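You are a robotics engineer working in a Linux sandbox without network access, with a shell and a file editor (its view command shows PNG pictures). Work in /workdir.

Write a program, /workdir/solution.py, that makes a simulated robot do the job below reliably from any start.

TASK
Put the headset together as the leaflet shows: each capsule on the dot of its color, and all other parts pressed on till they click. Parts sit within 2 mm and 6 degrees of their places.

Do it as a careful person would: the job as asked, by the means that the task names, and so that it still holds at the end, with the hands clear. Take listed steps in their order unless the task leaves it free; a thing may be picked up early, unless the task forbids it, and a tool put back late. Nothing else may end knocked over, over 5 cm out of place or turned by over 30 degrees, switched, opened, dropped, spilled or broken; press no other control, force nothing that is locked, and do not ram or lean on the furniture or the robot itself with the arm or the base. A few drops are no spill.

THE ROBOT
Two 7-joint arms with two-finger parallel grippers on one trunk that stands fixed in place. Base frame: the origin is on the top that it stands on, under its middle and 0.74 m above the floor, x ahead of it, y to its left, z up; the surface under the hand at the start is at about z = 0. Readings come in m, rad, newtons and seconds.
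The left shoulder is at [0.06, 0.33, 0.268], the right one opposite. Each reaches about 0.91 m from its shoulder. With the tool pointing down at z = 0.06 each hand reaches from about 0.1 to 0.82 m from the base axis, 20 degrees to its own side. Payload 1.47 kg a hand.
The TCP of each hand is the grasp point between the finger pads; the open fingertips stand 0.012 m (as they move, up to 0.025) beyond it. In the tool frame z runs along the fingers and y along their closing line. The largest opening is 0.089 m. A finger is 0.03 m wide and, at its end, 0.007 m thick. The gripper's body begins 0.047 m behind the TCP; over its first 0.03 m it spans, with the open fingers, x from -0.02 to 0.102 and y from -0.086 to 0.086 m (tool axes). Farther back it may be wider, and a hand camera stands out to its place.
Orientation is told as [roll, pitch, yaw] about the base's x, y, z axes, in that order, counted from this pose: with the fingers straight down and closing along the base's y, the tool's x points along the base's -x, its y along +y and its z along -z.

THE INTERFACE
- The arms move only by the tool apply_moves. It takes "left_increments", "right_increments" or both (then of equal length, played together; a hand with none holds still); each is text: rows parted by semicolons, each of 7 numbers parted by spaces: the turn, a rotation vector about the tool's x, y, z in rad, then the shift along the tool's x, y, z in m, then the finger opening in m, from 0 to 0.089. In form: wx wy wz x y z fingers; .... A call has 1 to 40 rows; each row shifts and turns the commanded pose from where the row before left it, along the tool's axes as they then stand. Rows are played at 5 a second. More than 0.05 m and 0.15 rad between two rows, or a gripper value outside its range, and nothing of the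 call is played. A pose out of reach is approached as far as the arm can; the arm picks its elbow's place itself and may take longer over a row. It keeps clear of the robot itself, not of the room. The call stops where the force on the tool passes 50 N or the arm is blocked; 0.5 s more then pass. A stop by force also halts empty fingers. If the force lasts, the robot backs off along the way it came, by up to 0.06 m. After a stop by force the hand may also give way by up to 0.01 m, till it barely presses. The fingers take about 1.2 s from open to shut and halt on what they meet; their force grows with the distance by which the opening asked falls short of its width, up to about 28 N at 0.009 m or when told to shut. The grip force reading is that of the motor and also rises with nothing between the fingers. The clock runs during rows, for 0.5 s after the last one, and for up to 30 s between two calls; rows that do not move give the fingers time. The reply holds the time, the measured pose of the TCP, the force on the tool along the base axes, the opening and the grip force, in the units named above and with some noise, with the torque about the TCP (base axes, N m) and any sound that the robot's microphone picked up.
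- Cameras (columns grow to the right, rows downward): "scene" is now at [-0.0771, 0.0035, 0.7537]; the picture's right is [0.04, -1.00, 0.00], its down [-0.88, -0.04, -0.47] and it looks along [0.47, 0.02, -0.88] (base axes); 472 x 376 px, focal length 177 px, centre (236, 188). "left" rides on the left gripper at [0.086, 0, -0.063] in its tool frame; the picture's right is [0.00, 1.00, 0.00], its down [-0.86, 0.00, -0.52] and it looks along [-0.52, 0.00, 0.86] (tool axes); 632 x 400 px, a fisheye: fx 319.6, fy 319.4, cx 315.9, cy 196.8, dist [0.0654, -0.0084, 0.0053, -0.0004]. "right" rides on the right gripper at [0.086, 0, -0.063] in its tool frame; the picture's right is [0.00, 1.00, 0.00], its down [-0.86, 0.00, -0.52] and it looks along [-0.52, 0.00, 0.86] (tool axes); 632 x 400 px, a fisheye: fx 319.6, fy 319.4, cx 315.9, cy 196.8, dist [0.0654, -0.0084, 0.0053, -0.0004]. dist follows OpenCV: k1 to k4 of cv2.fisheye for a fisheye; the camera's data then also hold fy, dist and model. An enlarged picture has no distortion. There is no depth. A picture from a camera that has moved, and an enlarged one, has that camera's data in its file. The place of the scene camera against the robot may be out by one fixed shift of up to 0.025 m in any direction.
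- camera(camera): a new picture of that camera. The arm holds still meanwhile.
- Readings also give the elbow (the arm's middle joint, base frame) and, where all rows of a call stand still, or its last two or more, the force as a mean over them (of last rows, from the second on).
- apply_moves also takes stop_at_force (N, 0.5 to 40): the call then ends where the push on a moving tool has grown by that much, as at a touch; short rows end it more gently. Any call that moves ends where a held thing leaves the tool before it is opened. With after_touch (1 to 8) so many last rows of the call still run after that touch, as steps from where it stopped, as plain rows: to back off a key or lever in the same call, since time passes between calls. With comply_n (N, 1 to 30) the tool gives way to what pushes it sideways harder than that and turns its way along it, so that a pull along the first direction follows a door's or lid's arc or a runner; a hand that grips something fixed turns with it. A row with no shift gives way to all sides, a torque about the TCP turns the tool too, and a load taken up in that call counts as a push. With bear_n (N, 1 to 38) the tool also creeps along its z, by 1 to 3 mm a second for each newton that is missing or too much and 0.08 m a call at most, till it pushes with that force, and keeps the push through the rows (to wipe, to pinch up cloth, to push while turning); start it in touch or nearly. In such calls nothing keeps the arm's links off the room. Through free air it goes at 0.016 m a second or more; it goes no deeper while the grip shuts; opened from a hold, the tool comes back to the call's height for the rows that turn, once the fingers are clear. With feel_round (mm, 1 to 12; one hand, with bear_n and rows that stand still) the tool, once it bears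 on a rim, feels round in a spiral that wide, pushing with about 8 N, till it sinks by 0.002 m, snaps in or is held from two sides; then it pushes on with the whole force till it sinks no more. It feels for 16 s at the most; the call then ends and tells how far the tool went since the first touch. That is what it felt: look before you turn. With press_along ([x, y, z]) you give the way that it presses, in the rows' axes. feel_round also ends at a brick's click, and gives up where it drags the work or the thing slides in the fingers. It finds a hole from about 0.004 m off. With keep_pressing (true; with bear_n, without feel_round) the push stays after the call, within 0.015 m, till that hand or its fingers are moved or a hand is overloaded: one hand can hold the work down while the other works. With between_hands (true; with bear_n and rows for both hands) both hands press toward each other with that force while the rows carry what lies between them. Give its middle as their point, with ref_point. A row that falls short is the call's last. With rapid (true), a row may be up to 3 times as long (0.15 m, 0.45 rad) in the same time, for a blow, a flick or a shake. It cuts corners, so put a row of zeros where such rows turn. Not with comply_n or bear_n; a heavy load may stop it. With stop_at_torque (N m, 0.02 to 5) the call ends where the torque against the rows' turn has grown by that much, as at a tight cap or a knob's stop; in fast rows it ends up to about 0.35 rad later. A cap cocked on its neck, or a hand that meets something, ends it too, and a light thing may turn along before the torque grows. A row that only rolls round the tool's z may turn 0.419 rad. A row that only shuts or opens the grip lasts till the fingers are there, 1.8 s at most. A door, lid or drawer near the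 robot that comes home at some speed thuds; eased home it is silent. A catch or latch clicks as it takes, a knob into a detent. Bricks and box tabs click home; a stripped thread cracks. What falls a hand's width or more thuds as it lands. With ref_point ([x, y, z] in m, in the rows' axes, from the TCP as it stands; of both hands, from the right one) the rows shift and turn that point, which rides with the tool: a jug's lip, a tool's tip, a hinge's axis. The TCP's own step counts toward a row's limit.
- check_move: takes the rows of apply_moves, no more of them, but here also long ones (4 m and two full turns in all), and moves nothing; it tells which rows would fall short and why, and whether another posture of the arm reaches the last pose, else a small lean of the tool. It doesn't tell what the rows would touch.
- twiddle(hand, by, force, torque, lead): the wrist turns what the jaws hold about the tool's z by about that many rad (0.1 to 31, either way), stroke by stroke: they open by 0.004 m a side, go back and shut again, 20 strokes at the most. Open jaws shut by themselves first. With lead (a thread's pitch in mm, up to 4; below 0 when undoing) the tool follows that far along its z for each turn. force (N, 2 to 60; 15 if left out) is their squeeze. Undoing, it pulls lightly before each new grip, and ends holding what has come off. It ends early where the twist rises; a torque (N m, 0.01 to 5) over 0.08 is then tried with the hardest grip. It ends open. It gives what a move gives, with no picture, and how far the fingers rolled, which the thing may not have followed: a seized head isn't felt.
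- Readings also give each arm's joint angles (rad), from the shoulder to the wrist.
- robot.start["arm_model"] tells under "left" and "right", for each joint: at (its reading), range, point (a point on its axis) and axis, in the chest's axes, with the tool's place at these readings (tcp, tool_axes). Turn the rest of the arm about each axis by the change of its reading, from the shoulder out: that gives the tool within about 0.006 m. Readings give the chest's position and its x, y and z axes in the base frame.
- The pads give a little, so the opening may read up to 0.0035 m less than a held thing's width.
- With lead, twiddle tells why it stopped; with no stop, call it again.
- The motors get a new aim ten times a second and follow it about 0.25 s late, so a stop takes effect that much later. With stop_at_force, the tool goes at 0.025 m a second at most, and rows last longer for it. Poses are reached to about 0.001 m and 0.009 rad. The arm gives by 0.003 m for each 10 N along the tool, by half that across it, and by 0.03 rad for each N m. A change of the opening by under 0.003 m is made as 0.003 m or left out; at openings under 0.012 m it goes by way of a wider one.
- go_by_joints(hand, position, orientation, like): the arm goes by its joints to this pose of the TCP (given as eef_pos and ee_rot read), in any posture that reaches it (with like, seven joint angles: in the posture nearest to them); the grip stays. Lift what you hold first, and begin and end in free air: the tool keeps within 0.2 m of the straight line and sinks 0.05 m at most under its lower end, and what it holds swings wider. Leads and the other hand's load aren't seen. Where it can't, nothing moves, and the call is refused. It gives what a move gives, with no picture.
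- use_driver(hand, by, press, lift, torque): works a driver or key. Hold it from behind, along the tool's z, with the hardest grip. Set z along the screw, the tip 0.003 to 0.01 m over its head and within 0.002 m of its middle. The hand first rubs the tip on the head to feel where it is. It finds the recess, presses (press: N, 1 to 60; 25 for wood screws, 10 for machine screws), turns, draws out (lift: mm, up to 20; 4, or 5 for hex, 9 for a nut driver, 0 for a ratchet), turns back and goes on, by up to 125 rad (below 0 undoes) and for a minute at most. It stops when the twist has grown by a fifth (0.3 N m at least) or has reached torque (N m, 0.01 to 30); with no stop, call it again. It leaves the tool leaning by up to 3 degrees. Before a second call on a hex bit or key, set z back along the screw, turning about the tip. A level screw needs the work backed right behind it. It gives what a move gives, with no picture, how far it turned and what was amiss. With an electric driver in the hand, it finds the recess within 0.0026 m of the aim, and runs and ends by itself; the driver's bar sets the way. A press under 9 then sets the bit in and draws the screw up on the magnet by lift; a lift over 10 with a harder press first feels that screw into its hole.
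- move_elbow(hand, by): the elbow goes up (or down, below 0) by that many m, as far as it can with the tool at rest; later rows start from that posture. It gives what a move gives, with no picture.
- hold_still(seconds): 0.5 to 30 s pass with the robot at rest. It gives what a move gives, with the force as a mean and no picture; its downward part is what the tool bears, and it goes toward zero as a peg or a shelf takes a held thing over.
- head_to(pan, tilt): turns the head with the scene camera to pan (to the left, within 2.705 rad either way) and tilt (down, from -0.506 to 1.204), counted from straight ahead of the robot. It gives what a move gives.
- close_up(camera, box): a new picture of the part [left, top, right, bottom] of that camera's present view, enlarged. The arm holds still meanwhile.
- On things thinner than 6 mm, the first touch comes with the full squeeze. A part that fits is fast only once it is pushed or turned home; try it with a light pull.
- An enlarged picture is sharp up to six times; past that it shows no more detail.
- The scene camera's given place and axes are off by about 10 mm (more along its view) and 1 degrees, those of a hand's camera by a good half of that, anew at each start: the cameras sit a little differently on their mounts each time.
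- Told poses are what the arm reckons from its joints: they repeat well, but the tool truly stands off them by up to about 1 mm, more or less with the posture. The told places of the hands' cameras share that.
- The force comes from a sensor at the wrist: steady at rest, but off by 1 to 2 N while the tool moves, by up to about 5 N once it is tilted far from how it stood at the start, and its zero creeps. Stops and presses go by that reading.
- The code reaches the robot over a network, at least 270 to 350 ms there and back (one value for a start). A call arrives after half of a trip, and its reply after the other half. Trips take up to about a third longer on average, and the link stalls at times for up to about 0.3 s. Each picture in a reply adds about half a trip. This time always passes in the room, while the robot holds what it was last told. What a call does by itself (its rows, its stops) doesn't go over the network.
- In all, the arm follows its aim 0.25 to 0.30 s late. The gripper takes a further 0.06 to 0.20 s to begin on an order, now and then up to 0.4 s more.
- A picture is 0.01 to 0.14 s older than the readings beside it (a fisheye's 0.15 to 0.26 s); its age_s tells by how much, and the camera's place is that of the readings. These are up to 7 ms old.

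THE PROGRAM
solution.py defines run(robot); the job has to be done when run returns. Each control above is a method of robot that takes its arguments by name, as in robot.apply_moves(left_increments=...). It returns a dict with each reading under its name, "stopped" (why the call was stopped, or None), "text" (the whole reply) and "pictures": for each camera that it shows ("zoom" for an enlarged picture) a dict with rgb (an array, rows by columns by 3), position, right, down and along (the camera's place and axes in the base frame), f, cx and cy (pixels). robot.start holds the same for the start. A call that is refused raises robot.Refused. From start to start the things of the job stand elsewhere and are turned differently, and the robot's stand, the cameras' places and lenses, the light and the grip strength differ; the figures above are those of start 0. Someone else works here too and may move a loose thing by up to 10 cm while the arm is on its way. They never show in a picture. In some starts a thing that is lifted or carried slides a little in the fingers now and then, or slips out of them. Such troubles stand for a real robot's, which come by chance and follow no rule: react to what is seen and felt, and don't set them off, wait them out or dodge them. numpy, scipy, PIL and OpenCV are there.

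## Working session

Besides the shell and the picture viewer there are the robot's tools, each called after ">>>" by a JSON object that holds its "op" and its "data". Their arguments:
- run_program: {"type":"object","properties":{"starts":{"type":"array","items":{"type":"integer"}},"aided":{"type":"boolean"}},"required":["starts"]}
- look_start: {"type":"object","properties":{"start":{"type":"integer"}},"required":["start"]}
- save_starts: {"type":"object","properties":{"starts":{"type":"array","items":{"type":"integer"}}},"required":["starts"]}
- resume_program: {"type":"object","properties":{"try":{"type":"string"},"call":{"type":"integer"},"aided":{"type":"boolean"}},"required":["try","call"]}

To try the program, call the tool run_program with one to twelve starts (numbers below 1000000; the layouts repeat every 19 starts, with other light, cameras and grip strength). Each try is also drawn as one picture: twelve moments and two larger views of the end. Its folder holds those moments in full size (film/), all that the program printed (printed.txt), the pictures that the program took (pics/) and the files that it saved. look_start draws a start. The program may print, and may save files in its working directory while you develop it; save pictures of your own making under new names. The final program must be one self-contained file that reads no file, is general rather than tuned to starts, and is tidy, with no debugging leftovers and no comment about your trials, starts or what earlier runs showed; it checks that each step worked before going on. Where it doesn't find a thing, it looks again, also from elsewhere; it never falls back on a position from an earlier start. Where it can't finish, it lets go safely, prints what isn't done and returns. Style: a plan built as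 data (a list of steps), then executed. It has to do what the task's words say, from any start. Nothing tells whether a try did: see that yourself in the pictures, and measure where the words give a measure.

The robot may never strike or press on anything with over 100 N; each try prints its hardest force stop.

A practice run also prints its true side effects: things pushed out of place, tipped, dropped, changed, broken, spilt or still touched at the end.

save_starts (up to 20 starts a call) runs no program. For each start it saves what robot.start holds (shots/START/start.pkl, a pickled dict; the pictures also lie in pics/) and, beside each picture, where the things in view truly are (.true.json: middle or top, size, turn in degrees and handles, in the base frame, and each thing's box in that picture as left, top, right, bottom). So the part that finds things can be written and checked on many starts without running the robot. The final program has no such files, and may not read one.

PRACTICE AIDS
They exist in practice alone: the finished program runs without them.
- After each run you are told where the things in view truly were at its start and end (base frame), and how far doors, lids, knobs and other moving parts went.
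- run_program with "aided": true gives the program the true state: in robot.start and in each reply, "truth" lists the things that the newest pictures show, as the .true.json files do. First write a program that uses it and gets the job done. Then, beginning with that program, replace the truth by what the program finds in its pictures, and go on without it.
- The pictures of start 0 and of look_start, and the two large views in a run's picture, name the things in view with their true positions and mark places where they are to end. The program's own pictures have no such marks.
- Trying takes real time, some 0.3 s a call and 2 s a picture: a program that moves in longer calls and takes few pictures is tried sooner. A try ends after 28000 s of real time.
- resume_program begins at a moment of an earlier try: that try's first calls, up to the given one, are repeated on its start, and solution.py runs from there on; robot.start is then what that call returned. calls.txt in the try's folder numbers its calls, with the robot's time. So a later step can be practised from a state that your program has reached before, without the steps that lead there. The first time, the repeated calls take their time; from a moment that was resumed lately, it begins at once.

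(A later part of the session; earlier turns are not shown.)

```bash
cd /workdir; cat src/s1_geom.py src/s2_fit.py
```

```text
import contextlib
import itertools
import math
from collections import namedtuple

import cv2
import numpy as np
from scipy.optimize import least_squares
from scipy.spatial.transform import Rotation

# ----------------------------------------------------------------------------
# Geometry (millimetres and radians throughout)
# ----------------------------------------------------------------------------

UP = np.array([0.0, 0.0, 1.0])


def unit(v):
    return v / (np.linalg.norm(v, axis=-1, keepdims=True) + 1e-12)


def wrap(angle):
    return (angle + np.pi) % (2 * np.pi) - np.pi


def turn(rotvec):
    return Rotation.from_rotvec(rotvec).as_matrix()


def radial(angles):
    return np.stack([np.cos(angles), np.sin(angles), np.zeros_like(angles)], -1)


def thinned(rows, most):
    """At most so many of the rows, evenly picked from the first to the last."""
    return rows[np.linspace(0, len(rows) - 1, min(most, len(rows))).round().astype(int)]


def circle(radius, height, count=16):
    return radial(np.arange(count) * 2 * np.pi / count) * radius + UP * height


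def rectangle(x, y, half_x, half_y):
    return [(x - half_x, y - half_y), (x + half_x, y - half_y),
            (x + half_x, y + half_y), (x - half_x, y + half_y)]


def rounded(half_width, bottom, top, radius):
    """The outline of a rectangle whose two lower corners are rounded."""
    arc = radial(np.radians([0, 45, 90]))[:, :2] * radius
    corner = [half_width - radius, -bottom - radius] + arc
    return np.vstack([corner * [-1, -1], corner[::-1] * [1, -1],
                      [(half_width, top), (-half_width, top)]])


def strip(line, half_width):
    """The outline of a band of even width along a polyline."""
    line = np.array(line, float)
    side = unit(np.gradient(line, axis=0))[:, ::-1] * [-half_width, half_width]
    return np.vstack([line - side, (line + side)[::-1]])


def in_polygon(polygon, x, y):
    inside = np.zeros(len(x), bool)
    for (x0, y0), (x1, y1) in zip(polygon, np.roll(polygon, -1, 0)):
        if y0 != y1:
            inside ^= ((y0 > y) != (y1 > y)) & (x < x0 + (y - y0) * (x1 - x0) / (y1 - y0))
    return inside


def segment_gap(points, a, b):
    """How far the points are from the stretch between a and b."""
    share = np.clip((points - a) @ (b - a) / ((b - a) @ (b - a) + 1e-9), 0, 1)
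    return np.linalg.norm(points - a - np.multiply.outer(share, b - a), axis=-1)


def post_gap(points, posts):
    """How far each point is from the nearest upright post (x, y, radius, top)."""
    gap = np.full(points.shape[:-1], np.inf)
    x, y, z = np.moveaxis(points, -1, 0)
    for post_x, post_y, radius, top in posts:
        gap = np.minimum(gap, np.maximum(np.hypot(x - post_x, y - post_y) - radius, z - top))
    return gap


class Pose:
    """A rigid placement: calling it maps points from its own axes outward."""

    def __init__(self, p=(0, 0, 0), R=None):
        self.p = np.array(p, float)
        self.R = np.eye(3) if R is None else R

    @staticmethod
    def level(p, yaw=0.0):
        return Pose(p, turn(UP * yaw))

    @staticmethod
    def leaning(p, yaw, lean):
        return Pose(p, turn(UP * yaw) @ turn([0, lean, 0]))

    def __call__(self, points):
        return np.asarray(points, float) @ self.R.T + self.p

    def __mul__(self, other):
        return Pose(self(other.p), self.R @ other.R)

    def inverse(self):
        return Pose(-self.p @ self.R, self.R.T)

    def shifted(self, by):
        return Pose(self.p + by, self.R)

    def nudged(self, step, axes=None):
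        """Shifted by step[:3] and turned in place by step[3:], both given in `axes`."""
        axes = np.eye(3) if axes is None else axes
        return Pose(self.p + axes @ step[:3], turn(axes @ step[3:]) @ self.R)

    @property
    def yaw(self):
        return math.atan2(self.R[1, 0] - self.R[0, 1], self.R[0, 0] + self.R[1, 1])

    @property
    def tilt(self):
        return math.acos(np.clip(self.R[2, 2], -1, 1))


class Shape:
    """Solids, and sample points on the edges that they show in a picture.

    A row of `edges` holds: point, tangent, the normals of the two faces that
    meet there, and whether it is a crease (or else shows only as an outline).
    """

    def __init__(self):
        self.edges = np.zeros((0, 13))
        self.solids = []

    def _add(self, points, tangent, normal_a, normal_b, crease):
        columns = [np.broadcast_to(unit(np.asarray(v, float)), points.shape)
                   for v in (tangent, normal_a, normal_b)]
        flag = np.full((len(points), 1), float(crease))
        self.edges = np.vstack([self.edges, np.hstack([points, *columns, flag])])
        return self

    def line(self, a, b, normal_a=UP, normal_b=UP, crease=True, gap=1.5):
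        a, b = np.array(a, float), np.array(b, float)
        count = max(1, round(np.linalg.norm(b - a) / gap))
        share = (np.arange(count)[:, None] + 0.5) / count
        return self._add(a + share * (b - a), b - a, normal_a, normal_b, crease)

    def ring(self, r, z, at=(0, 0), count=72, face_a=(0, 1), face_b=(0, 1), crease=True):
        out = radial((np.arange(count) + 0.5) * 2 * np.pi / count)
        return self._add(out * r + [*at, z], np.cross(UP, out), out * face_a[0] + UP * face_a[1],
                         out * face_b[0] + UP * face_b[1], crease)

    def lathe(self, profile, at=(0, 0), smooth=(), count=72):
        """A turned solid from its counter-clockwise (radius, height) profile."""
        profile = np.array(profile, float)
        run = np.roll(profile, -1, 0) - profile
        face = unit(run[:, ::-1] * [1, -1])
        angles = np.arange(count) * 2 * np.pi / count
        for i, (r, z) in enumerate(profile):
            if r > 0:
                self.ring(r, z, at, count, face[i - 1], face[i], i not in smooth)
            if abs(run[i, 1]) > 2 and r + run[i, 0] > 0:
                levels = max(2, round(abs(run[i, 1]) / 1.5))
                facets = [radial(angles + s * np.pi / count) * face[i, 0] + UP * face[i, 1]
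                          for s in (-1, 1)]
                for share in (np.arange(levels) + 0.5) / levels:
                    side_r, side_z = profile[i] + share * run[i]
                    self._add(radial(angles) * side_r + [*at, side_z],
                              radial(angles) * run[i, 0] + UP * run[i, 1], *facets, False)
        self.solids.append((profile, np.array(at, float), None))
        return self

    def prism(self, outline, bottom, top, gap=1.5):
        """An upright solid from its counter-clockwise outline."""
        outline = np.array(outline, float)
        following = np.roll(outline, -1, 0)
        face = unit(np.cross(np.c_[following - outline, np.zeros(len(outline))], UP))
        for i, (a, b) in enumerate(zip(outline, following)):
            self.line([*a, top], [*b, top], face[i], UP, gap=gap)
            self.line([*a, bottom], [*b, bottom], face[i], -UP, gap=gap)
            self.line([*a, bottom], [*a, top], face[i - 1], face[i],
                      face[i - 1] @ face[i] < 0.6, gap)
        self.solids.append((outline, None, (bottom, top)))
        return self

    def join(self, other, at=(0, 0, 0), edges=True):
        """Takes in another shape, shifted; without its edges it only hides things."""
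        at = np.array(at, float)
        if edges:
            self.edges = np.vstack([self.edges, other.edges + np.r_[at, np.zeros(10)]])
        for polygon, axis, span in other.solids:
            if span is None:
                self.solids.append((polygon + [0, at[2]], axis + at[:2], None))
            else:
                self.solids.append((polygon + at[:2], None, np.add(span, at[2])))
        return self

    def contains(self, points):
        inside = np.zeros(points.shape[:-1], bool)
        x, y, z = np.moveaxis(points, -1, 0)
        for polygon, axis, span in self.solids:
            if span is None:
                a, b, near = np.hypot(x - axis[0], y - axis[1]) + 1e-6, z, True
            else:
                a, b, near = x, y, (z > span[0]) & (z < span[1])
            low, high = polygon.min(0), polygon.max(0)
            near = near & (a > low[0]) & (a < high[0]) & (b > low[1]) & (b < high[1])
            if near.any():
                inside[near] |= in_polygon(polygon, a[near], b[near])
        return inside

    def hides(self, points, eye, steps):
        rays = points[:, None] + unit(eye - points)[:, None] * steps[:, None]
        return self.contains(rays).any(1)

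    def around(self, centre, radius):
        """The part near `centre`, which becomes its origin."""
        shape = Shape().join(self, -np.array(centre, float))
        shape.edges = shape.edges[np.hypot(*shape.edges[:, :2].T) < radius]
        return shape

    def seen_from(self, eye, most=2000):
        """The points and tangents of the edges that show from `eye`."""
        e = self.edges
        sight = eye - e[:, :3]
        front_a, front_b = (sight * e[:, 6:9]).sum(1) > 0, (sight * e[:, 9:12]).sum(1) > 0
        e = thinned(e[(front_a ^ front_b) | (front_a & (e[:, 12] > 0))], most)
        lifted = e[:, :3] + 0.15 * unit(e[:, 6:9] + e[:, 9:12])
        e = e[~self.hides(lifted, eye, np.r_[0, np.geomspace(0.4, 60, 28)])]
        return e[:, :3], e[:, 3:6]
# ----------------------------------------------------------------------------
# Pictures, and fitting a shape's edges to them
# ----------------------------------------------------------------------------

def told_place(picture):
    axes = np.column_stack([picture["right"], picture["down"], picture["along"]])
    return Pose(np.array(picture["position"]) * 1000, Rotation.from_matrix(axes).as_matrix())


def straightened(picture, f=230, size=(800, 520)):
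    """A fisheye picture as a pinhole camera would have taken it."""
    def matrix(focal, cx, cy):
        return np.array([[focal, 0, cx], [0, focal, cy], [0, 0, 1.0]])
    cx, cy = size[0] / 2, size[1] / 2
    maps = cv2.fisheye.initUndistortRectifyMap(
        matrix(picture["f"], picture["cx"], picture["cy"]), np.array(picture["dist"]),
        np.eye(3), matrix(f, cx, cy), size, cv2.CV_32FC1)
    rgb = cv2.remap(picture["rgb"], *maps, cv2.INTER_LINEAR)
    return dict(picture, rgb=rgb, f=f, cx=cx, cy=cy)


def doubled(directions):
    """Unit directions at twice their angle, so that opposite ones come out alike."""
    x, y = directions.T.astype(np.float32)
    return np.c_[x * x - y * y, 2 * x * y]


def sample(image, pixels):
    return cv2.remap(image, pixels.astype(np.float32), None, cv2.INTER_CUBIC,
                     borderMode=cv2.BORDER_REPLICATE)


def in_sight(eye, spots, gap, height):
    """Whether the lines from spots on the table to the eye stay clear of solids so high."""
    shares = np.linspace(0, min(1, height / eye[2]), 4 if height < 50 else 10)
    return np.all([gap(spots + share * (eye - spots)) > 3 for share in shares], axis=0)


class View:
    """An undistorted picture, the camera's place, and the placed shapes that block its sight."""

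    def __init__(self, picture, place, blockers=()):
        self.place, self.blockers = place, list(blockers)
        self.f, self.centre = picture["f"], np.array([picture["cx"], picture["cy"]])
        self.image = cv2.GaussianBlur(picture["rgb"].astype(np.float32), (0, 0), 1.0)
        self.size = np.array(self.image.shape[1::-1])
        gradient = sum(way * cv2.Sobel(self.image, cv2.CV_32F, dx, 1 - dx) / 8
                       for way, dx in ((1, 1), (1j, 0)))
        power = (abs(gradient) ** 2).sum(2)
        level = cv2.GaussianBlur(self.image.mean(2), (0, 0), 3) + 10
        self.grain = math.sqrt(np.percentile(power, 35))
        # The edge direction as a doubled angle, with a length that saturates with contrast.
        field = (gradient ** 2).sum(2) / (power + (0.012 * level) ** 2 + (2 * self.grain) ** 2)
        self._fields = {0: np.dstack([field.real, field.imag]).astype(np.float32)}

    def project(self, points):
        q = (points - self.place.p) @ self.place.R
        return q[..., :2] / np.maximum(q[..., 2:], 1) * self.f + self.centre

    def within(self, pixels, margin=3):
        return ((pixels > margin) & (pixels < self.size - 1 - margin)).all(-1)

    def scale(self, point):
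        """Pixels per millimetre at a point."""
        return self.f / np.linalg.norm(point - self.place.p)

    def field(self, blur):
        level = max(0, round(2 * math.log2(max(blur, 1e-3))))
        if level not in self._fields:
            self._fields[level] = cv2.GaussianBlur(self._fields[0], (0, 0), 2 ** (level / 2))
        return self._fields[level]

    def colour(self, points):
        pixels = np.clip(self.project(points).round().astype(int), 0, self.size - 1)
        return np.median(self.image[pixels[:, 1], pixels[:, 0]], axis=0)

    def on_table(self, pixels):
        """The points of the table's plane that the pixels show."""
        flat = (pixels - self.centre) / self.f
        rays = np.concatenate([flat, np.ones_like(flat[..., :1])], -1) @ self.place.R.T
        return self.place.p + rays * self.place.p[2] / np.maximum(-rays[..., 2:], 1e-3)

    def blank(self, gap, height):
        """Drops the edges wherever the line of sight meets a solid that `gap` tells of."""
        pixels = np.dstack(np.meshgrid(*(np.arange(2, n, 4) for n in self.size)))
        free = in_sight(self.place.p, self.on_table(pixels), gap, height).astype(np.float32)
        self._fields = {0: self._fields[0] * cv2.resize(free, tuple(self.size.tolist()))[..., None]}

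    def unblocked(self, points):
        free = np.ones(len(points), bool)
        for blocker, place in self.blockers:
            into = place.inverse()
            free &= ~blocker.hides(into(points), into(self.place.p), np.arange(0, self.place.p[2], 2.5))
        return free

    def outline(self, shape, pose, most=2000):
        """The shape's edges that nothing known hides: points and tangents, in its own axes."""
        points, tangents = shape.seen_from(pose.inverse()(self.place.p), most)
        free = self.unblocked(pose(points))
        return points[free], tangents[free]

    def trace(self, points, tangents, pose):
        """Edge points in the picture, with the edges' unit normals."""
        pixels = self.project(pose(points))
        along = unit(self.project(pose(points + 0.1 * tangents)) - pixels)
        return pixels, along[:, ::-1] * [-1, 1]

    def agreement(self, points, tangents, pose, shifts, blur):
        """How well the picture's edges follow an outline, at each shift of its pose."""
        if len(points) < 12:
            return np.zeros(len(shifts))
        _, normals = self.trace(points, tangents, pose)
        q = ((pose(points) - self.place.p) @ self.place.R).astype(np.float32)
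        q = q + (shifts @ self.place.R).astype(np.float32)[:, None]
        pixels = q[..., :2] * (self.f / np.maximum(q[..., 2:], 1)) + self.centre.astype(np.float32)
        field = self.field(blur * self.scale(pose.p))
        values = np.concatenate([cv2.remap(field, pixels[i:i + 30000], None, cv2.INTER_LINEAR)
                                 for i in range(0, len(shifts), 30000)])
        return values.reshape(len(shifts), -1) @ doubled(normals).ravel() / len(points)

    def nearest_edges(self, pixels, normals, reach):
        """How far along each normal the likeliest edge lies, and how clear it is (0 to 1)."""
        offsets = np.arange(-reach - 1, reach + 1.01, 0.5)
        across = pixels[:, None] + normals[:, None] * offsets[:, None]
        profile = sum(sample(self.image, across + t * normals[:, None, ::-1] * [1, -1])
                      for t in (-2, 0, 2)) / 3
        slope = np.linalg.norm(profile[:, 2:] - profile[:, :-2], axis=2)
        before, at, after = slope[:, :-2], slope[:, 1:-1], slope[:, 2:]
        clear = (sample(self.field(0), across[:, 2:-2]) * doubled(normals)[:, None]).sum(2)
        clear = np.clip(clear, 0, 1) * ((at > before) & (at >= after))
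        offsets = offsets[2:-2]
        best = (np.arange(len(pixels)), (clear * np.exp(-2 * (offsets / reach) ** 2)).argmax(1))
        bend = np.minimum((before - 2 * at + after)[best], -1e-6)
        between = np.clip(0.25 * (before - after)[best] / bend, -0.5, 0.5)
        return offsets[best[1]] + between, clear[best]

    def misses(self, shape, pose, axes, reach):
        """For each edge point in view: how the six pose values move it, its miss, its clarity."""
        points, tangents = self.outline(shape, pose)
        pixels, normals = self.trace(points, tangents, pose)
        inside = self.within(pixels)
        if not inside.any():
            return np.zeros((0, 8))
        points, pixels, normals = points[inside], pixels[inside], normals[inside]
        slopes = [((self.project(pose.nudged(1e-4 * e, axes)(points)) - pixels) * normals).sum(1)
                  / 1e-4 for e in np.eye(6)]
        return np.column_stack([*slopes, *self.nearest_edges(pixels, normals, reach)])


Fit = namedtuple("Fit", "pose quality count")


class Match:
    """Finds the one pose of shapes that are each seen in a view of their own.

    Shifts and turns are counted in `axes`; by `lever` a turn is weighed against a shift.
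    """

    def __init__(self, *sights, lever=20.0, axes=np.eye(3)):
        self.sights, self.lever, self.axes = sights, lever, axes

    def scores(self, pose, shifts, blur):
        """The likeliest of the shifts, and how well the pictures agree with each."""
        outlines = [(view, *view.outline(shape, pose, 300)) for view, shape in self.sights]
        for most in (48, 300)[len(shifts) < 600:]:
            scores = sum(view.agreement(thinned(points, most), thinned(tangents, most), pose,
                                        shifts, blur) for view, points, tangents in outlines)
            best = np.argsort(-scores)[:600]
            shifts, scores = shifts[best], scores[best]
        return shifts, scores

    def search(self, pose, spans, step, keep=1):
        """The best poses on a grid of +-spans about `pose` (three shifts, three turns)."""
        pitches = [step] * 3 + [step / self.lever] * 3
        ticks = [np.arange(-round(span / pitch), round(span / pitch) + 1) * pitch
                 for span, pitch in zip(spans, pitches)]
        grid = np.array(list(itertools.product(*ticks[:3]))) @ self.axes.T
        found = []
        for rotvec in itertools.product(*ticks[3:]):
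            turned = pose.nudged(np.r_[0, 0, 0, rotvec], self.axes)
            shifts, scores = self.scores(turned, grid, 0.55 * step)
            for _ in range(keep):
                best = scores.argmax()
                found.append((scores[best], turned.shifted(shifts[best])))
                scores[np.linalg.norm(shifts - shifts[best], axis=1) < 2.5 * step] = -1
        return [pose for _, pose in sorted(found, key=lambda item: -item[0])[:keep]]

    def refine(self, pose, freedom, reaches=(8, 5, 3, 2.5)):
        """Draws the pose onto the pictures' edges; `freedom` says how far each of the six may go.

        The quality is the share of the edges in view that the pictures bear out.
        """
        freedom = np.maximum(freedom, 1e-6)
        total = np.zeros(6)
        for reach in reaches:
            rows = np.vstack([view.misses(shape, pose, self.axes, reach)
                              for view, shape in self.sights])
            if len(rows) < 12:
                return Fit(pose, 0.0, 0)
            slopes, offsets, clear = rows[:, :6], rows[:, 6], rows[:, 7]
            step = np.zeros(6)
            for _ in range(6):
                weight = clear / (1 + ((offsets - slopes @ step) / (0.35 * reach)) ** 2) ** 2 / 4
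                step = np.linalg.solve(
                    slopes.T @ (slopes * weight[:, None]) + np.diag(freedom ** -2),
                    slopes.T @ (weight * offsets) - total / freedom ** 2)
            pose, total = pose.nudged(step, self.axes), total + step
        miss = offsets - slopes @ step
        return Fit(pose, float(np.mean(clear * np.exp(-0.5 * (miss / 0.9) ** 2))), len(rows))

    def locate(self, guess, spans, freedom, step=2.0, tries=3):
        """Searches about a guess, from coarse to fine, and returns the best fit."""
        fits = []
        loose = np.array(spans) > 0
        for pose in self.search(guess, spans, step, tries):
            fine = step
            while fine * max(view.scale(pose.p) for view, _ in self.sights) > 5:
                fine /= 2
                pose, = self.search(pose, loose * np.repeat([3 * fine, 2 * fine / self.lever], 3), fine)
            fits.append(self.refine(pose, freedom))
        return max(fits, key=lambda fit: fit.quality * min(fit.count, 200))
```

```bash
cd /workdir; cat src/s3_parts.py src/s4_hand.py
```

```text
# ----------------------------------------------------------------------------
# The headset. The frame's origin lies between its cups, y runs toward the band;
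# a loose part's origin is the middle of its underside (for the boom, of its block).
# ----------------------------------------------------------------------------

CUPS = [(-50, 0), (50, 0)]
PEG = (-84, -27)
PIN = (52.1, -73.7)
BOOM_ARM = [(0, -6), (1.2, -23.06), (6.76, -39.17), (16.84, -53.59), (32.54, -65.91), (46.02, -71.26)]

CAPSULE_SHAPE = (Shape().lathe([(0, 0), (14, 0), (14, 15.9), (13, 16.9), (0, 16.9)])
                 .ring(10.5, 17.05).ring(4.1, 17.05, count=36))
GRILLE_SHAPE = Shape().lathe([(0, 0), (23.5, 0), (23.5, 15.1), (22, 16.6), (0, 16.6)])
CUSHION_SHAPE = Shape().lathe(
    [(24, 0), (27, 0), (27.93, 4.44), (28.69, 8.82), (28.13, 12.48), (27.16, 15.06), (25.2, 16.6),
     (22, 17), (19, 16.6), (16.53, 15.33), (15.36, 12.44), (15.75, 8.29), (24, 8.29)],
    smooth=range(2, 11))
FOAM_SHAPE = Shape().lathe([(0, 0), (9.5, 0), (10.45, 13.75), (9.55, 17.5), (8.45, 20.55),
                            (6.85, 22.3), (4.5, 23.4), (0, 23.4)], smooth=range(2, 7))
BOOM_SHAPE = (Shape().prism(rectangle(0, 0, 7.9, 7.9), 0, 12.45, 0.9)
              .prism(strip(BOOM_ARM, 3), 0.2, 8.65)
              .lathe([(0, 0), (8.5, 0), (8.5, 9), (7.5, 10), (4.5, 10), (4.5, 23), (3.5, 24),
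                      (0, 24)], PIN, count=36))


def on_band(first, last, count, radius=73.0):
    """Points along the band between two angles (degrees)."""
    return radial(np.radians(np.linspace(first, last, count)))[:, :2] * radius + [0, 88]


def frame_shape():
    shape = Shape().prism(strip(on_band(6, 174, 15), 2.5), 0, 18, 4)
    shape.prism(strip(on_band(52, 128, 7, 67.8), 2.7), 3, 15, 4)
    shape.prism([(-72.2, -5.1), (-89.7, -20.15), (-92.1, -23.5), (-92.8, -28), (-90.9, -32.6),
                 (-86.6, -35.65), (-81.45, -35.7), (-59.05, -20.6)], 0, 2.75, 1.1)
    shape.prism(rectangle(*PEG, 3.8, 2.35), 2.75, 9.7, 0.7)
    for cup in CUPS:
        shape.lathe([(0, 1.8), (25.45, 1.8), (25.45, 8.7), (20, 8.9), (20, 12.7), (18.8, 13.9),
                     (15.45, 13.9), (14.45, 12.9), (14.45, 5.1), (0, 5.1)], cup)
        shape.ring(11, 5.15, cup).prism(rectangle(cup[0], 29.7, 7.8, 9.7), 0.8, 7.8)
    return shape


def posts_along(line, count, radius, top):
    line = np.array(line, float)
    at = np.linspace(0, len(line) - 1, count)
    xs, ys = (np.interp(at, np.arange(len(line)), values) for values in line.T)
    return [(x, y, radius, top) for x, y in zip(xs, ys)]


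# Where to grip a thing: the middle of the pads (x, y, height of the fingertips), the hand's
# yaws, the thing's width there, and the opening to ask for.
Hold = namedtuple("Hold", "at yaws width squeeze")
# How a part goes on: the height of its underside when it is home, how far above that it may come
# to rest unpressed, the height from which it is lowered straight, from where the fingertips press it,
# with which forces in turn, and the point between the pads about which it droops.
Mounting = namedtuple("Mounting", "home play lead press forces pivot", defaults=[(0, 0, 0)])
# `patch` lies where the thing has its colour; `posts` fill the room that it takes up.
# `lever` is about half its length, or 0 if it is round.
# A part is mounted in its first hold; the others serve to shift it.
Kind = namedtuple("Kind", "name shape colour patch posts lever holds mounting")

ACROSS = np.array([-np.pi / 2, np.pi / 2])
FIRM = (24, 32, 38)


def round_holds(height, width, squeeze):
    return [Hold((0, 0, tips), [0], width, squeeze) for tips in (height, 2)]


def capsule(colour):
    return Kind(f"{colour} capsule", CAPSULE_SHAPE, colour, circle(12.2, 16.9), [(0, 0, 14, 17)], 0,
                round_holds(10, 28, 16), Mounting(5.1, 4, 12, Hold((0, 0, 21), [0], 20, 20), ()))


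BLUE_CAPSULE, RED_CAPSULE = capsule("blue"), capsule("red")
GRILLE = Kind("grille", GRILLE_SHAPE, "grey", circle(19, 16.6), [(0, 0, 23.5, 16.6)], 0,
              round_holds(6, 47, 35), Mounting(9.0, 3.3, 9, Hold((0, 0, 21), [0], 20, 20), FIRM))
CUSHION = Kind("cushion", CUSHION_SHAPE, "black", circle(22, 17), [(0, 0, 28.7, 17)], 0,
               round_holds(5, 57.4, 54.5), Mounting(19.0, 3.3, 10, Hold((0, 0, 21), [0], 36, 36), FIRM))
FOAM = Kind("foam", FOAM_SHAPE, "orange", circle(4, 23.4), [(0, 0, 10.5, 23.4)], 0,
            round_holds(4, 20.9, 19.5), Mounting(12.8, 6, 17, Hold((0, 0, 28), [0], 0, 0), (9, 16, 24)))
BOOM = Kind("boom", BOOM_SHAPE, None, None,
            [(0, 0, 9.5, 12.4), (*PIN, 8.5, 10), (*PIN, 4.5, 24), *posts_along(BOOM_ARM, 16, 3.3, 8.7)], 45,
            [Hold((0, -17, 2), ACROSS, 15.8, 0), Hold((0, 0, 2), ACROSS, 15.8, 0),
             Hold((*PIN, 2), np.radians([-42, -22, -2, 138, 158, 178]), 17, 0)],
            Mounting(2.8, 3.6, 10, Hold((0, -8, 17), ACROSS, 0, 0), FIRM, (0, -4.5, 7.8)))
BAND_HOLDS = [Hold((*on_band(angle, angle, 1, radius)[0], 3), np.radians(angle) + ACROSS, width, 0)
              for angle, radius, width in ((90, 69.5, 12), (28, 72, 7), (152, 72, 7))]
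FRAME = Kind("frame", frame_shape(), None, None,
             [(*PEG, 4.5, 10), (*PEG, 9, 3), (-73, -17, 11, 3),
              *posts_along(on_band(-45, 225, 19), 48, 4, 18), *posts_along(on_band(52, 128, 7, 68), 12, 4, 15),
              *((x, y, radius, 14) for x, _ in CUPS for y, radius in ((0, 25.5), (30, 12)))],
             80, [BAND_HOLDS[0], *BAND_HOLDS], None)


def colour_name(colour, table):
    """What a colour is called, judged against the table's colour close by."""
    red, green, blue = colour / table
    if max(red, green, blue) < 0.4 or min(red, green, blue) > 0.73 * max(red, green, blue):
        return "black" if green < 0.55 else "grey"
    if blue > red:
        return "blue"
    return "red" if green - blue < 0.21 * (red - blue) else "orange"


def footprint_gap(posts, others):
    """The gap on the table between two sets of posts."""
    apart = np.linalg.norm(posts[:, None, :2] - others[:, :2], axis=2)
    return (apart - posts[:, None, 2] - others[:, 2]).min(initial=1000)


class Thing:
    """A thing on the table. While it is not `found`, its pose is where it was last."""

    def __init__(self, kind, pose):
        self.kind, self.shape, self.own_posts = kind, kind.shape, np.array(kind.posts, float)
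        self.pose, self.found, self.clicked = pose, False, False
        self.mistaken = []
        self.spins = [Pose.level((0, 0, 0), yaw)
                      for yaw in ([0] if kind.lever else np.arange(24) * np.pi / 12)]

    def posts(self, pose=None):
        tops = (pose or self.pose)(self.own_posts[:, [0, 1, 3]])
        return np.c_[tops[:, :2], self.own_posts[:, 2], tops[:, 2]]

    def rim(self):
        """Points round its underside, in its own axes."""
        return np.vstack([circle(radius, 0, 6) + [x, y, 0] for x, y, radius, _ in self.own_posts])

    def match(self, view, at=(0, 0, 0), radius=250):
        return Match((view, self.shape.around(at, radius)), lever=min(self.kind.lever, radius) or 20)

    def measure(self, view, guess, reach, at=(0, 0), radius=250):
        """Fits it, or its part round `at`, within `reach` of a guess and on the guess's level."""
        centre, turns = Pose([*at[:2], 0]), self.kind.lever > 0 and radius > 40
        fit = self.match(view, centre.p, radius).locate(
            guess * centre, [reach, reach, 0, 0, 0, turns * reach / 80], [3, 3, 0, 0, 0, turns * 0.04],
            step=min(2, reach / 2), tries=1 + 2 * (reach > 5))
        return fit._replace(pose=fit.pose * centre.inverse())

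    def has_its_colour(self, view, pose):
        return self.kind.colour is None or self.kind.colour == colour_name(
            view.colour(pose(self.kind.patch)), view.colour(circle(45, 0) + pose.p * [1, 1, 0]))


class Frame(Thing):
    """The frame, and the parts that have been put on it in the steps of the plan."""

    def __init__(self, pose):
        super().__init__(FRAME, pose)
        self.seats = {"peg": PEG, "pin": np.add(PEG, PIN)}
        self.parts = {}

    def seat(self, step):
        return Pose([*self.seats[step.seat], step.kind.mounting.home])

    def note(self, step, part):
        """Notes that the step's part is on its seat now, or with None that it is not."""
        self.parts = {done: on for done, on in {**self.parts, step: part}.items() if on}
        self.shape = Shape().join(FRAME.shape)
        for done, on in self.parts.items():
            self.shape.join(on.shape, self.seat(done).p, edges=on.clicked)
        self.own_posts = np.vstack([FRAME.posts, *(on.posts(self.seat(done))
                                                   for done, on in self.parts.items())])

    def has_its_colour(self, view, pose):
        """Reads the dots in the cups, as long as they are bare."""
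        if self.parts:
            return True
        dots = np.array([view.colour(pose(circle(5, 5.1) + [*cup, 0])) for cup in CUPS])
        blueness = (dots[:, 2] - dots[:, 0]) / (dots[:, 2] + dots[:, 0] + 1)
        if np.ptp(blueness) > 0.4:
            self.seats.update({"blue dot": CUPS[blueness.argmax()], "red dot": CUPS[blueness.argmin()]})
        return np.ptp(blueness) > 0.4


# ----------------------------------------------------------------------------
# A hand. Its pose is level when the fingers point down: z up, x away from its camera.
# ----------------------------------------------------------------------------

TOOL_AXES = np.diag([-1.0, 1.0, -1.0])
WIDEST = 89.0
WIDE_BOX, FINGER_BOX = [126, 0, 506, 380], [156, 80, 476, 400]
SIDEWAYS = Pose(R=turn([np.pi / 2, 0, 0]))
# Pad, plate and rib of a finger: half width, height over the tip, corner radius, depth from, to.
FINGER = [(14.57, 1.14, 2.59, 0, 1.93), (15.85, 0, 3.47, 1.93, 6.96), (7.85, 9.2, 3.36, 6.96, 13.9)]


class Setback(Exception):
    """Something did not go as planned."""


def fingertips(opening):
    """How far below the grasp point the fingertips are at this opening."""
    return float(np.interp(opening, [0, 16, 28, 47, 57, 70, 89],
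                           [24.4, 25.4, 25.1, 23.3, 21.7, 18.8, 12.3]))


def fingers_shape(opening, length, margin=0.0):
    """Both fingers, to be placed by SIDEWAYS; only the outline of their ends counts as edges."""
    shape, tip = Shape(), -fingertips(opening)
    for side, (half, bottom, radius, near, far) in itertools.product((-1, 1), FINGER):
        shape.prism(rounded(half + margin, tip + bottom - margin, tip + length, radius),
                    *sorted(side * (opening / 2 + np.array([near - margin, far + margin]))), 1.0)
    shape.edges = shape.edges[shape.edges[:, 1] < tip + 28]
    shape.edges[:, 12] = 0
    return shape


def hand_points(opening):
    """Points that fill out the fingers, their links, the gripper's body and the wrist."""
    tip, half = -fingertips(opening), opening / 2
    blocks = [((-16, -8, 0, 8, 16), (half, half + 7), (tip + 1, tip + 10, tip + 36)),
              ((-8, 0, 8), (half + 14,), (tip + 9, tip + 36)),
              ((-16, 16), (half + 35,), (tip + 45,)),
              ((-102, -60, -20, 20), (0, 43, 86), (47, 77)),
              ((-110, -30, 55), (0, 65), (120, 200, 280))]
    points = np.array([p for block in blocks for p in itertools.product(*block)], float)
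    return np.vstack([points, points * [1, -1, 1]])


class Hand:
    def __init__(self, robot, side):
        self.robot, self.side, self.reply = robot, side, robot.start
        self.asked = self.opening
        self.lens = robot.start["pictures"][side]
        self.first_pose = self.pose
        self.camera = self.pose.inverse() * told_place(self.lens)
        model = robot.start["arm_model"][side]
        self.base = np.array([*model["point"][0][:2], 0]) * 1000
        self.wrist_sense = np.sign(model["axis"][6][2])
        self.clicks = 0
        self.load = self.grip = None

    def reading(self, name):
        return np.array(self.reply[f"{self.side}_{name}"], float)

    @property
    def pose(self):
        return Pose(self.reading("eef_pos") * 1000,
                    Rotation.from_euler("xyz", self.reading("ee_rot")).as_matrix())

    @property
    def opening(self):
        return float(self.reading("width")) * 1000

    def bearing(self, point):
        return math.atan2(point[1] - self.base[1], point[0] - self.base[0])

    def twist(self, pose):
        """How far the wrist is wound; at 0, its middle, the camera faces the arm's base."""
        return wrap(pose.yaw - self.bearing(pose.p) - np.pi)

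    def reach(self, pose):
        """How far out from the arm's base the wrist stands."""
        return math.hypot(*(pose(UP * 270) - self.base)[:2])

    def strain(self, pose):
        """How awkward a pose is for the arm: 0 at its easiest, infinite beyond its range."""
        reach, twist = self.reach(pose), self.twist(pose)
        if not 174 < reach < 780 or abs(twist) > 2.85:
            return np.inf
        return (max(0, 250 - reach) / 45) ** 2 + (max(0, reach - 520) / 120) ** 2 + (twist / 2.2) ** 2

    def elbow(self, pose):
        """About where the elbow stands, from the lengths of the upper arm and the forearm."""
        wrist = pose(UP * 270)
        out, up = self.reach(pose) - 76, wrist[2] - 268
        span = math.hypot(out, up)
        slope = math.atan2(up, out) + math.acos(np.clip((span ** 2 + 298 ** 2 - 351 ** 2)
                                                        / (2 * 298 * span), -1, 1))
        return self.base + 298 * math.cos(slope) * radial(self.bearing(wrist))

    def detour(self, pose):
        """How far the hand has to go, its turn included."""
        here = self.pose
        return np.linalg.norm(pose.p - here.p) + 150 * abs(self.twist(pose) - self.twist(here))

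    def polar(self, bearing, radius, height, twist=0.0, lean=0.0):
        return Pose.leaning(self.base + radius * radial(bearing) + UP * height,
                            bearing + np.pi + twist, lean)

    def route(self, goals, stride=40, swivel=0.135):
        """Row poses through the goals, turning the way that keeps the wrist within its range."""
        at, poses = self.pose, []
        joint = self.reading("joint angles")[6] * self.wrist_sense
        wound = joint + wrap(self.twist(at) - joint)
        for goal in goals:
            swing = wrap(self.bearing(goal.p) - self.bearing(at.p))
            spin = wrap(goal.yaw - at.yaw)
            if abs(wound + spin - swing) > max(np.pi, abs(wound) + 0.2):
                spin = self.twist(goal) - wound + swing
            wound += spin - swing
            lean, new_lean = (Rotation.from_matrix(turn(-UP * pose.yaw) @ pose.R).as_rotvec()
                              for pose in (at, goal))
            count = math.ceil(max(1, np.linalg.norm(goal.p - at.p) / stride,
                                  math.hypot(spin, np.linalg.norm(new_lean - lean)) / swivel))
            for share in np.arange(1, count + 1) / count:
                poses.append(Pose(at.p + share * (goal.p - at.p), turn(UP * (at.yaw + share * spin))
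                                  @ turn(lean + share * (new_lean - lean))))
            at = goal
        return poses

    def rows(self, poses, at, opening):
        rows = []
        for pose in poses:
            step = at.inverse() * pose
            numbers = [*TOOL_AXES @ Rotation.from_matrix(step.R).as_rotvec(),
                       *TOOL_AXES @ step.p / 1000, opening / 1000]
            rows.append(" ".join(f"{n:.6f}" for n in numbers))
            at = pose
        return {f"{self.side}_increments": "; ".join(rows)}

    def can_follow(self, goals):
        poses = self.route(goals, 150, 0.5)
        try:
            reply = self.robot.check_move(**self.rows(poses, self.pose, self.asked))
        except self.robot.Refused:
            return False
        return "every row is in reach" in reply["text"]

    def play(self, poses, **options):
        """Plays the rows, and tells why they were stopped, if they were."""
        at = self.pose
        for i in range(0, len(poses), 40):
            self.reply = self.robot.apply_moves(**self.rows(poses[i:i + 40], at, self.asked), **options)
            self.clicks += any(word in str(self.reply.get("heard")) for word in ("snap", "click"))
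            if self.load and "left the tool" in str(self.reply["stopped"]):
                self.lose_load()
            if self.reply["stopped"]:
                return self.reply["stopped"]
            at = poses[i:i + 40][-1]
        return None

    @property
    def load_pose(self):
        return self.pose * self.grip.place.inverse()

    def lose_load(self):
        thing, self.load = self.load, None
        thing.pose, thing.found = Pose.level(self.load_pose.p * [1, 1, 0]), False
        raise Setback(f"the {thing.kind.name} has left the fingers")

    def move(self, *goals, opening=None, stride=40):
        """Moves through free air and comes to rest."""
        self.asked = self.asked if opening is None else min(opening, WIDEST)
        for _ in range(4):
            stopped = self.play(self.route(goals, stride) + [goals[-1]] * 2)
            if not stopped and np.linalg.norm(self.pose.p - goals[-1].p) < 4:
                return
            if stopped and "left the tool" not in stopped:
                break
            goals = goals[self.leg(goals):]
        raise Setback(f"the {self.side} hand fell short ({stopped})")

    def rise(self, by, **options):
        self.move(self.pose.shifted(UP * by), stride=12, **options)

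    def leg(self, goals):
        """The goal that the hand is on its way to."""
        here = self.pose.p
        for i, (a, b) in enumerate(zip(goals, goals[1:])):
            if segment_gap(here, a.p, b.p) < 5:
                return i + 1
        return 0

    def set_fingers(self, opening):
        self.asked = min(opening, WIDEST)
        for _ in range(3):
            if not self.play([self.pose]):
                return

    def sink(self, height, force, stride=1.5):
        """Goes slowly straight down to a height; tells whether a touch of this force came first."""
        for _ in range(3):
            goal = self.pose.shifted(UP * (height - self.pose.p[2]))
            stopped = self.play(self.route([goal], stride), stop_at_force=force)
            if "left the tool" not in str(stopped):
                break
        return bool(stopped)

    def line_up(self, goal):
        """Comes down to the goal and evens out what is left, in the arm's whole millimetres."""
        self.move(goal.shifted(UP * 15), goal, stride=10)
        for _ in range(2):
            miss = (goal.p - self.pose.p) * [1, 1, 0]
            if abs(miss).max() > 0.6:
                self.move(self.pose.shifted(np.round(miss) * (abs(miss) > 0.6)))

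    def look(self, box=WIDE_BOX):
        zoom = self.robot.close_up(camera=self.side, box=box)["pictures"]["zoom"]
        fingers = fingers_shape(self.opening, 70, 0.8), self.pose * SIDEWAYS
        return View(zoom, self.pose * self.camera, [fingers])

    def calibrate(self):
        """Finds the camera's true place on the hand from the outline of the fingers."""
        fits = []
        for opening in (40, 52, 25):
            self.set_fingers(opening)
            self.set_fingers(opening)
            view = self.look(FINGER_BOX)
            view.place, view.blockers = self.camera, []
            match = Match((view, fingers_shape(self.opening, 36)), axes=self.camera.R)
            fits.append(match.locate(SIDEWAYS, [20, 20, 28, 0, 0, 0],
                                     [10, 10, 15, 0.012, 0.012, 0.012], step=2.5))
            if fits[-1].quality > 0.7:
                break
        best = max(fits, key=lambda fit: fit.quality)
        if best.quality < 0.45:
            raise Setback(f"the {self.side} camera does not show its fingers")
        self.camera = SIDEWAYS * best.pose.inverse() * self.camera
```

```bash
cd /workdir; cat src/s5_room.py src/s6_bench.py src/s7_survey.py
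```

```text
# ----------------------------------------------------------------------------
# What stands in the way: the walls, the leaflet on its stand, and the robot's own columns
# ----------------------------------------------------------------------------

LEAFLET_SLOPE = math.radians(60)


def leaflet_shape():
    """The sheet's border and the lines between its panels, from the middle of its foot."""
    sheet, shape = Pose(R=turn([LEAFLET_SLOPE, 0, 0])), Shape()
    lines = [[(x, 0, 0), (x, 306 if abs(x) > 200 else 277, 0)] for x in (-210, -101, 0, 101, 210)]
    lines += [[(-210, y, 0), (210, y, 0)] for y in (9, 143, 277, 306)]
    for line in lines:
        shape.line(*sheet(line), sheet.R[:, 2], sheet.R[:, 2], gap=8)
    return shape


def find_leaflet(head_view, hand_views):
    shape = leaflet_shape()
    rough = Match(*((view, shape) for view in (head_view, *hand_views)), lever=200)
    fine = Match(*((view, shape) for view in hand_views), lever=200)
    fits = [fine.locate(pose, [16, 16, 0, 0, 0, 0.08], [10, 10, 0, 0, 0, 0.05], step=5, tries=1)
            for pose in rough.search(Pose.level([470, 0, 0], -np.pi / 2),
                                     [340, 560, 0, 0, 0, 1.4], 16, keep=12)]
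    return max(fits, key=lambda fit: fit.quality * math.sqrt(fit.count / 700)
               + 0.5 * rough.scores(fit.pose, np.zeros((1, 3)), 8)[1][0]).pose


def find_walls(view):
    """The lines (outward normal, distance) where the pale table meets strongly coloured walls."""
    low, high = view.image.min(2), view.image.max(2)
    painted = ((low < 0.3 * high) & (high > 30)).astype(np.uint8)
    pale = ((low > 0.4 * high) & (high > 60)).astype(np.uint8)
    distances, along = np.arange(200, 1200, 10.0), np.arange(-1200, 1200, 15.0)
    normals = radial(np.radians(np.arange(360)))
    support = []
    for normal in normals:
        cells = distances[:, None, None] * normal + along[:, None] * np.cross(UP, normal)
        pixels = view.project(cells).astype(np.float32)
        before, beyond = (cv2.remap(mask, pixels, None, cv2.INTER_NEAREST) for mask in (pale, painted))
        support.append(sum((before[4 - k:-4 - k or None] & beyond[4 + k:len(beyond) - 4 + k]).sum(1)
                           for k in (1, 2, 4)) * 5)
    lengths, at = np.max(support, axis=1), distances[4 + np.argmax(support, axis=1)]
    first = np.argmax(lengths + np.roll(lengths, 90))
    return [(normals[i], at[i]) for i in (first, first - 90) if lengths[i] > 100]


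class Room:
    def __init__(self, head_picture, hands, hand_views):
        head_view = View(head_picture, told_place(head_picture))
        self.leaflet = find_leaflet(head_view, hand_views)
        self.walls = find_walls(head_view)
        self.columns = [(0, 0, 52, 800), *((*hand.base[:2], radius, top) for hand in hands
                                           for radius, top in ((64, 12), (48, 200), (75, 330)))]
        self.feet = np.vstack([np.array(self.columns)[:, :2],
                               self.leaflet([(-210, 0, 0), (210, 0, 0)])[:, :2]])

    def wall_gap(self, points):
        gaps = [distance - 45 - points @ normal for normal, distance in self.walls]
        return np.min([np.full(points.shape[:-1], 1000.0), *gaps], axis=0)

    def leaflet_gap(self, points):
        x, y, z = np.moveaxis(self.leaflet.inverse()(points), -1, 0)
        in_front = z * math.cos(LEAFLET_SLOPE) - y * math.sin(LEAFLET_SLOPE)
        return np.max([abs(x) - 210, in_front, y - 195, z - 267], axis=0) - 6

    def column_gap(self, points):
        return post_gap(points, self.columns)

    def sight_gap(self, points):
        return np.minimum(self.leaflet_gap(points), self.column_gap(points))

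    def clearance(self, posts):
        """How far a thing's posts stand from all of it."""
        feet = posts[:, :3] * [1, 1, 0]
        return np.min(np.minimum(self.sight_gap(feet), self.wall_gap(feet) + 45) - posts[:, 2])

    def gaps(self, hand, pose, points):
        """The room that a hand's points and its arm leave to the leaflet, the walls and the robot."""
        wrist = pose(UP * 270)[:2]
        mast = segment_gap(np.zeros(2), hand.base[:2], wrist) - 70
        shoulder = np.linalg.norm(wrist - hand.base[:2] * [1, -1]) - 210
        return (self.leaflet_gap(points).min(),
                min(self.wall_gap(points).min(), self.wall_gap(hand.elbow(pose)) - 60),
                min(self.column_gap(points).min(), mast, shoulder))


# ----------------------------------------------------------------------------
# Finding a way for a hand
# ----------------------------------------------------------------------------

HOVER = 45.0
# `place` is the hand's pose in the thing's axes; `quality` is that of the fit that measured it.
Grip = namedtuple("Grip", "hold place lean quality", defaults=(0, 0))
# With the thing at `pose` (spun, if it is round), the hand stands at pose * grip.place.
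Way = namedtuple("Way", "cost hand grip pose")


def grips(holds, leans=(0,)):
    """The grips in these holds. A leaning finger grips with the lower corner of its end."""
    return [Grip(hold, Pose.leaning(hold.at + UP * 4.4 * math.sin(-lean), yaw, lean)
                 * Pose([8 * (lean < 0), 0, fingertips(hold.width)]), lean)
            for hold in holds for yaw in hold.yaws for lean in leans]


def cheapest(ways):
    return min([way.cost for way in ways], default=np.inf)


def shortfall(gap, wanted):
    return np.maximum(0, 1 - gap / wanted) ** 2


class Bench:
    """The hands, the room, and the things on the table."""

    def __init__(self, robot):
        self.hands = [Hand(robot, side) for side in ("left", "right")]
        self.things, self.frame, self.room, self.shunned = [], None, None, []

    def loose(self):
        """The things that lie on the table by themselves, as far as is known."""
        taken = [*self.frame.parts.values(), *(hand.load for hand in self.hands)]
        return [thing for thing in self.things if thing not in taken]

    def posts(self, *but):
        return np.vstack([np.zeros((0, 4)), *(thing.posts() for thing in self.loose()
                                              if thing.found and thing not in but)])

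    def shun(self, hand, pose):
        """Makes this pose of the hand, and those like it, a later choice from now on."""
        self.shunned.append((hand, pose))

    def cost(self, hand, pose, opening, posts):
        """How awkward and how tight it is for the hand to stand at a pose; infinite if it can't."""
        cost = hand.strain(pose)
        if cost == np.inf:
            return cost
        points = pose(hand_points(opening))
        posts = posts[(posts[:, 3] > points[:, 2].min() - 1.5)
                      & (np.linalg.norm(posts[:, :2] - pose.p[:2], axis=1) < 170)]
        things = post_gap(points[points[:, 2] < 60], posts).min(initial=100)
        leaflet, walls, robot = self.room.gaps(hand, pose, points)
        if things < 2 or leaflet < 0 or walls < 0 or robot < -30:
            return np.inf
        for failed_hand, failed in self.shunned:
            cost += 3 * (failed_hand is hand) * math.exp(
                -np.sum((failed.p - pose.p) ** 2) / 60 ** 2 - np.sum((failed.R - pose.R) ** 2))
        return cost + shortfall(np.array([things, leaflet, robot]), [12, 25, 40]) @ [3, 2, 2]

    def ways(self, hand, grip, thing, pose, posts, slack=14):
        """The ways for a hand to have a thing at a pose in this grip."""
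        poses = [pose * spin for spin in thing.spins]
        ways = [Way(self.cost(hand, pose * grip.place, grip.hold.width + slack, posts) - 3 * grip.lean,
                    hand, grip, pose) for pose in poses]
        return [way for way in ways if way.cost < np.inf]

    def paths(self, hand, goal):
        """Lists of poses that lead the hand through free air to the goal, from the best on."""
        start, posts = hand.pose, self.posts()
        body = hand_points(max(hand.opening, hand.asked))
        if hand.load:
            body = np.vstack([body, hand.grip.place.inverse()(hand.load.rim())])

        def gaps(poses):
            points = np.array([pose(body) for pose in poses])
            return np.c_[post_gap(points[:, body[:, 2] < 60], posts).min(1),
                         [self.room.gaps(hand, *pair) for pair in zip(poses, points)],
                         [hand.reach(pose) - 170 for pose in poses]]

        least = np.minimum(gaps([start, goal]).min(0) - 2, [4, 4, 0, -10, 0])
        ends = np.array([(hand.bearing(pose.p), hand.reach(pose), hand.twist(pose)) for pose in (start, goal)])
        bends = np.linspace(*ends, 3 + int(np.ptp(ends[:, 0]) / 0.7))[1:-1]
        rated, floor = [], max(start.p[2], goal.p[2])
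        for height in (floor, *(height for height in (floor + 25, 200, 340) if height > floor)):
            raised = [pose.shifted(UP * (height - pose.p[2])) for pose in (start, goal)]
            for via in ([], [hand.polar(bearing, max(reach, 300), height, twist)
                             for bearing, reach, twist in bends]):
                goals = [raised[0], *via, raised[1], goal]
                along = gaps(hand.route(goals, 25, 0.25))
                if (along >= least).all():
                    rated.append((len(along) / 15 + shortfall(along, [14, 30, 20, 40, 50]).sum(), goals))
        return [goals for _, goals in sorted(rated, key=lambda item: item[0])]

    def make_room(self, hand, goals):
        """Has the other hand rest where it is well clear of this one's way."""
        other, = (each for each in self.hands if each is not hand)
        swept = np.array([np.linspace(hand.base, pose.p, 8)[2:, :2]
                          for pose in (hand.pose, *hand.route(goals, 80, 9))]).reshape(-1, 2)

        def gap(rest):
            return segment_gap(swept, (other.base + rest.p)[:2] / 2, rest.p[:2]).min()

        if gap(other.pose) > 290:
            return
        rests = [other.polar(bearing, radius, 330) for bearing in np.radians(np.arange(-120, 121, 15))
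                 for radius in (300, 400)]
        rests = [rest for rest in rests if self.cost(other, rest, WIDEST, self.posts()) < 0.5]
        rests.sort(key=lambda rest: 0.1 * np.linalg.norm(rest.p - other.pose.p) - min(gap(rest), 400))
        for rest in rests:
            if gap(rest) < gap(other.pose) + 20:
                return
            for path in self.paths(other, rest)[:2]:
                if other.can_follow(path):
                    other.move(*path)
                    return

    def travel(self, hand, goal, then=()):
        """Takes the hand to the goal, if it gets there and could go on from there; tells whether."""
        for path in self.paths(hand, goal)[:2]:
            self.make_room(hand, [*path, *then])
            if hand.can_follow([*path, *then]):
                hand.move(*path, stride=25 if hand.load else 40)
                return True
        return False

    def approach(self, ways, ahead=0):
        """Takes a hand to hover by the best of the ways that it can reach, and returns that way."""
        for way in sorted(ways, key=lambda way: way.cost + way.hand.detour(way.pose * way.grip.place) / 600)[:4]:
            goal = way.pose * way.grip.place
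            hover = goal.shifted(UP * HOVER + ahead * radial(goal.yaw))
            if self.travel(way.hand, hover, [goal]):
                return way
            self.shun(way.hand, goal)
        raise Setback("no hand gets there")

    def free_places(self, thing, near):
        """Poses at which the thing would lie free on the table, from the nearest on."""
        on_table = np.vstack([self.room.feet, *(each.posts()[:, :2] for each in self.things if each.found)])
        table = cv2.convexHull(on_table.astype(np.float32))[:, 0]
        others = self.posts(thing)
        if thing is not self.frame:
            others = np.vstack([others, Thing(BOOM, self.frame.pose * Pose([*PEG, 0])).posts()])
        moves = np.array(list(itertools.product(
            *[np.arange(-10, 11) * 40] * 2, np.arange(-5, 7) * np.pi / 6 if thing.kind.lever else [0])))
        for x, y, yaw in moves[np.argsort(np.linalg.norm(moves * [1, 1, thing.kind.lever], axis=1))]:
            pose = Pose.level([near.p[0] + x, near.p[1] + y, 0], near.yaw + yaw)
            posts = thing.posts(pose)
            if (footprint_gap(posts, others) > 22 and in_polygon(table, *posts[:, :2].T).all()
                    and self.room.clearance(posts) > 25):
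                yield pose


# ----------------------------------------------------------------------------
# Searching the table with the hands' cameras
# ----------------------------------------------------------------------------

class Survey:
    def __init__(self, bench):
        self.bench, room = bench, bench.room
        spots = np.array(list(itertools.product(np.arange(-200, 900, 30), np.arange(-900, 900, 30), [0.0])))
        self.spots = spots[(room.sight_gap(spots) > 0) & (room.wall_gap(spots) > -45)]
        self.stations = [(hand, pose) for hand in bench.hands for pose in itertools.starmap(
            hand.polar, itertools.product(np.radians(np.arange(-140, 141, 20)), (270, 390, 510), [300],
                                          (-1.6, -0.8, 0, 0.8, 1.6), (0.2, 0.54)))
                      if bench.cost(hand, pose, WIDEST, np.zeros((0, 4))) < 1]
        self.cover = np.array([self.shown(pose * hand.camera) for hand, pose in self.stations])
        self.visits = np.zeros(len(self.stations))

    def shown(self, camera):
        """How well a picture from this place shows each spot: 0 to 1."""
        q = camera.inverse()(self.spots)
        off_axis = np.abs(q[:, :2] + [0, 0.1] * q[:, 2:]).max(1) / np.maximum(q[:, 2], 1)
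        cover = np.clip((0.6 - off_axis) / 0.2, 0, 1) * np.clip((620 - np.linalg.norm(q, axis=1)) / 150, 0, 1)
        cover[cover > 0] *= in_sight(camera.p, self.spots[cover > 0], self.bench.room.sight_gap, 800)
        return cover

    def find_all(self):
        """Looks from place after place until nothing is missing, first where it was last."""
        unseen = np.ones(len(self.spots))
        for _ in range(40):
            missing = [thing for thing in self.bench.loose() if not thing.found]
            if not missing:
                return
            apart = np.array([np.linalg.norm(self.spots - thing.pose.p, axis=1) for thing in missing])
            interest = unseen * (np.exp(-(apart / 130) ** 2) + 0.1 * np.exp(-(apart / 450) ** 4)).sum(0)
            detour = np.array([hand.detour(pose) for hand, pose in self.stations])
            best = np.argmax(self.cover @ interest / (1 + detour / 2000) / (1 + self.visits))
            self.visits[best] += 1
            hand, pose = self.stations[best]
            hand.asked = WIDEST
            if self.bench.travel(hand, pose):
                self.study(hand.look())
                unseen *= 1 - 0.93 * self.cover[best]
            else:
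                self.visits[best] += 10
        raise Setback("not found: " + ", ".join(thing.kind.name for thing in missing))

    def study(self, view):
        """Checks the known things that a picture shows, and searches it for the missing ones."""
        frame = self.bench.frame
        view.blank(self.bench.room.sight_gap, 800)
        for thing in sorted(self.bench.loose(), key=lambda thing: (thing is not frame, not thing.found)):
            if thing.found and self.in_view(view, thing, thing.pose):
                self.adopt(view, thing, [thing.pose], 0.4)
            if not thing.found:
                step = 3 + thing.kind.lever / 20
                middle = Pose(view.on_table(view.size / 2))
                self.adopt(view, thing, thing.match(view).search(
                    middle, [300, 300, 0, 0, 0, np.pi * (thing.kind.lever > 0)], step, keep=6), 0.52)
            if thing.found:
                view.blank(lambda points, posts=thing.posts(): post_gap(points, posts), 40)

    def in_view(self, view, thing, pose):
        points = thinned(pose(thing.rim()), 40)
        clear = (view.within(view.project(points)) & view.unblocked(points)
                 & in_sight(view.place.p, points, self.bench.room.sight_gap, 800))
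        return clear.mean() > 0.7 and view.scale(pose.p) > 0.8

    def adopt(self, view, thing, guesses, least):
        """Takes the best fit near the guesses that is clear, has the colour and lies on free table."""
        others = self.bench.posts(thing)
        thing.found = False
        for fit in sorted((thing.measure(view, guess, 5) for guess in guesses), key=lambda fit: -fit.quality):
            doubts = sum(np.linalg.norm(fit.pose.p - spot) < 10 for spot in thing.mistaken)
            free = thing is self.bench.frame or footprint_gap(thing.posts(fit.pose), others) > -4
            if (fit.quality > least + 0.1 * doubts and free and self.in_view(view, thing, fit.pose)
                    and thing.has_its_colour(view, fit.pose)):
                thing.pose, thing.found = fit.pose, True
                break
        for other in self.bench.loose():
            if thing.found and other is not thing and footprint_gap(thing.posts(), other.posts()) < -4:
                other.found = False
```

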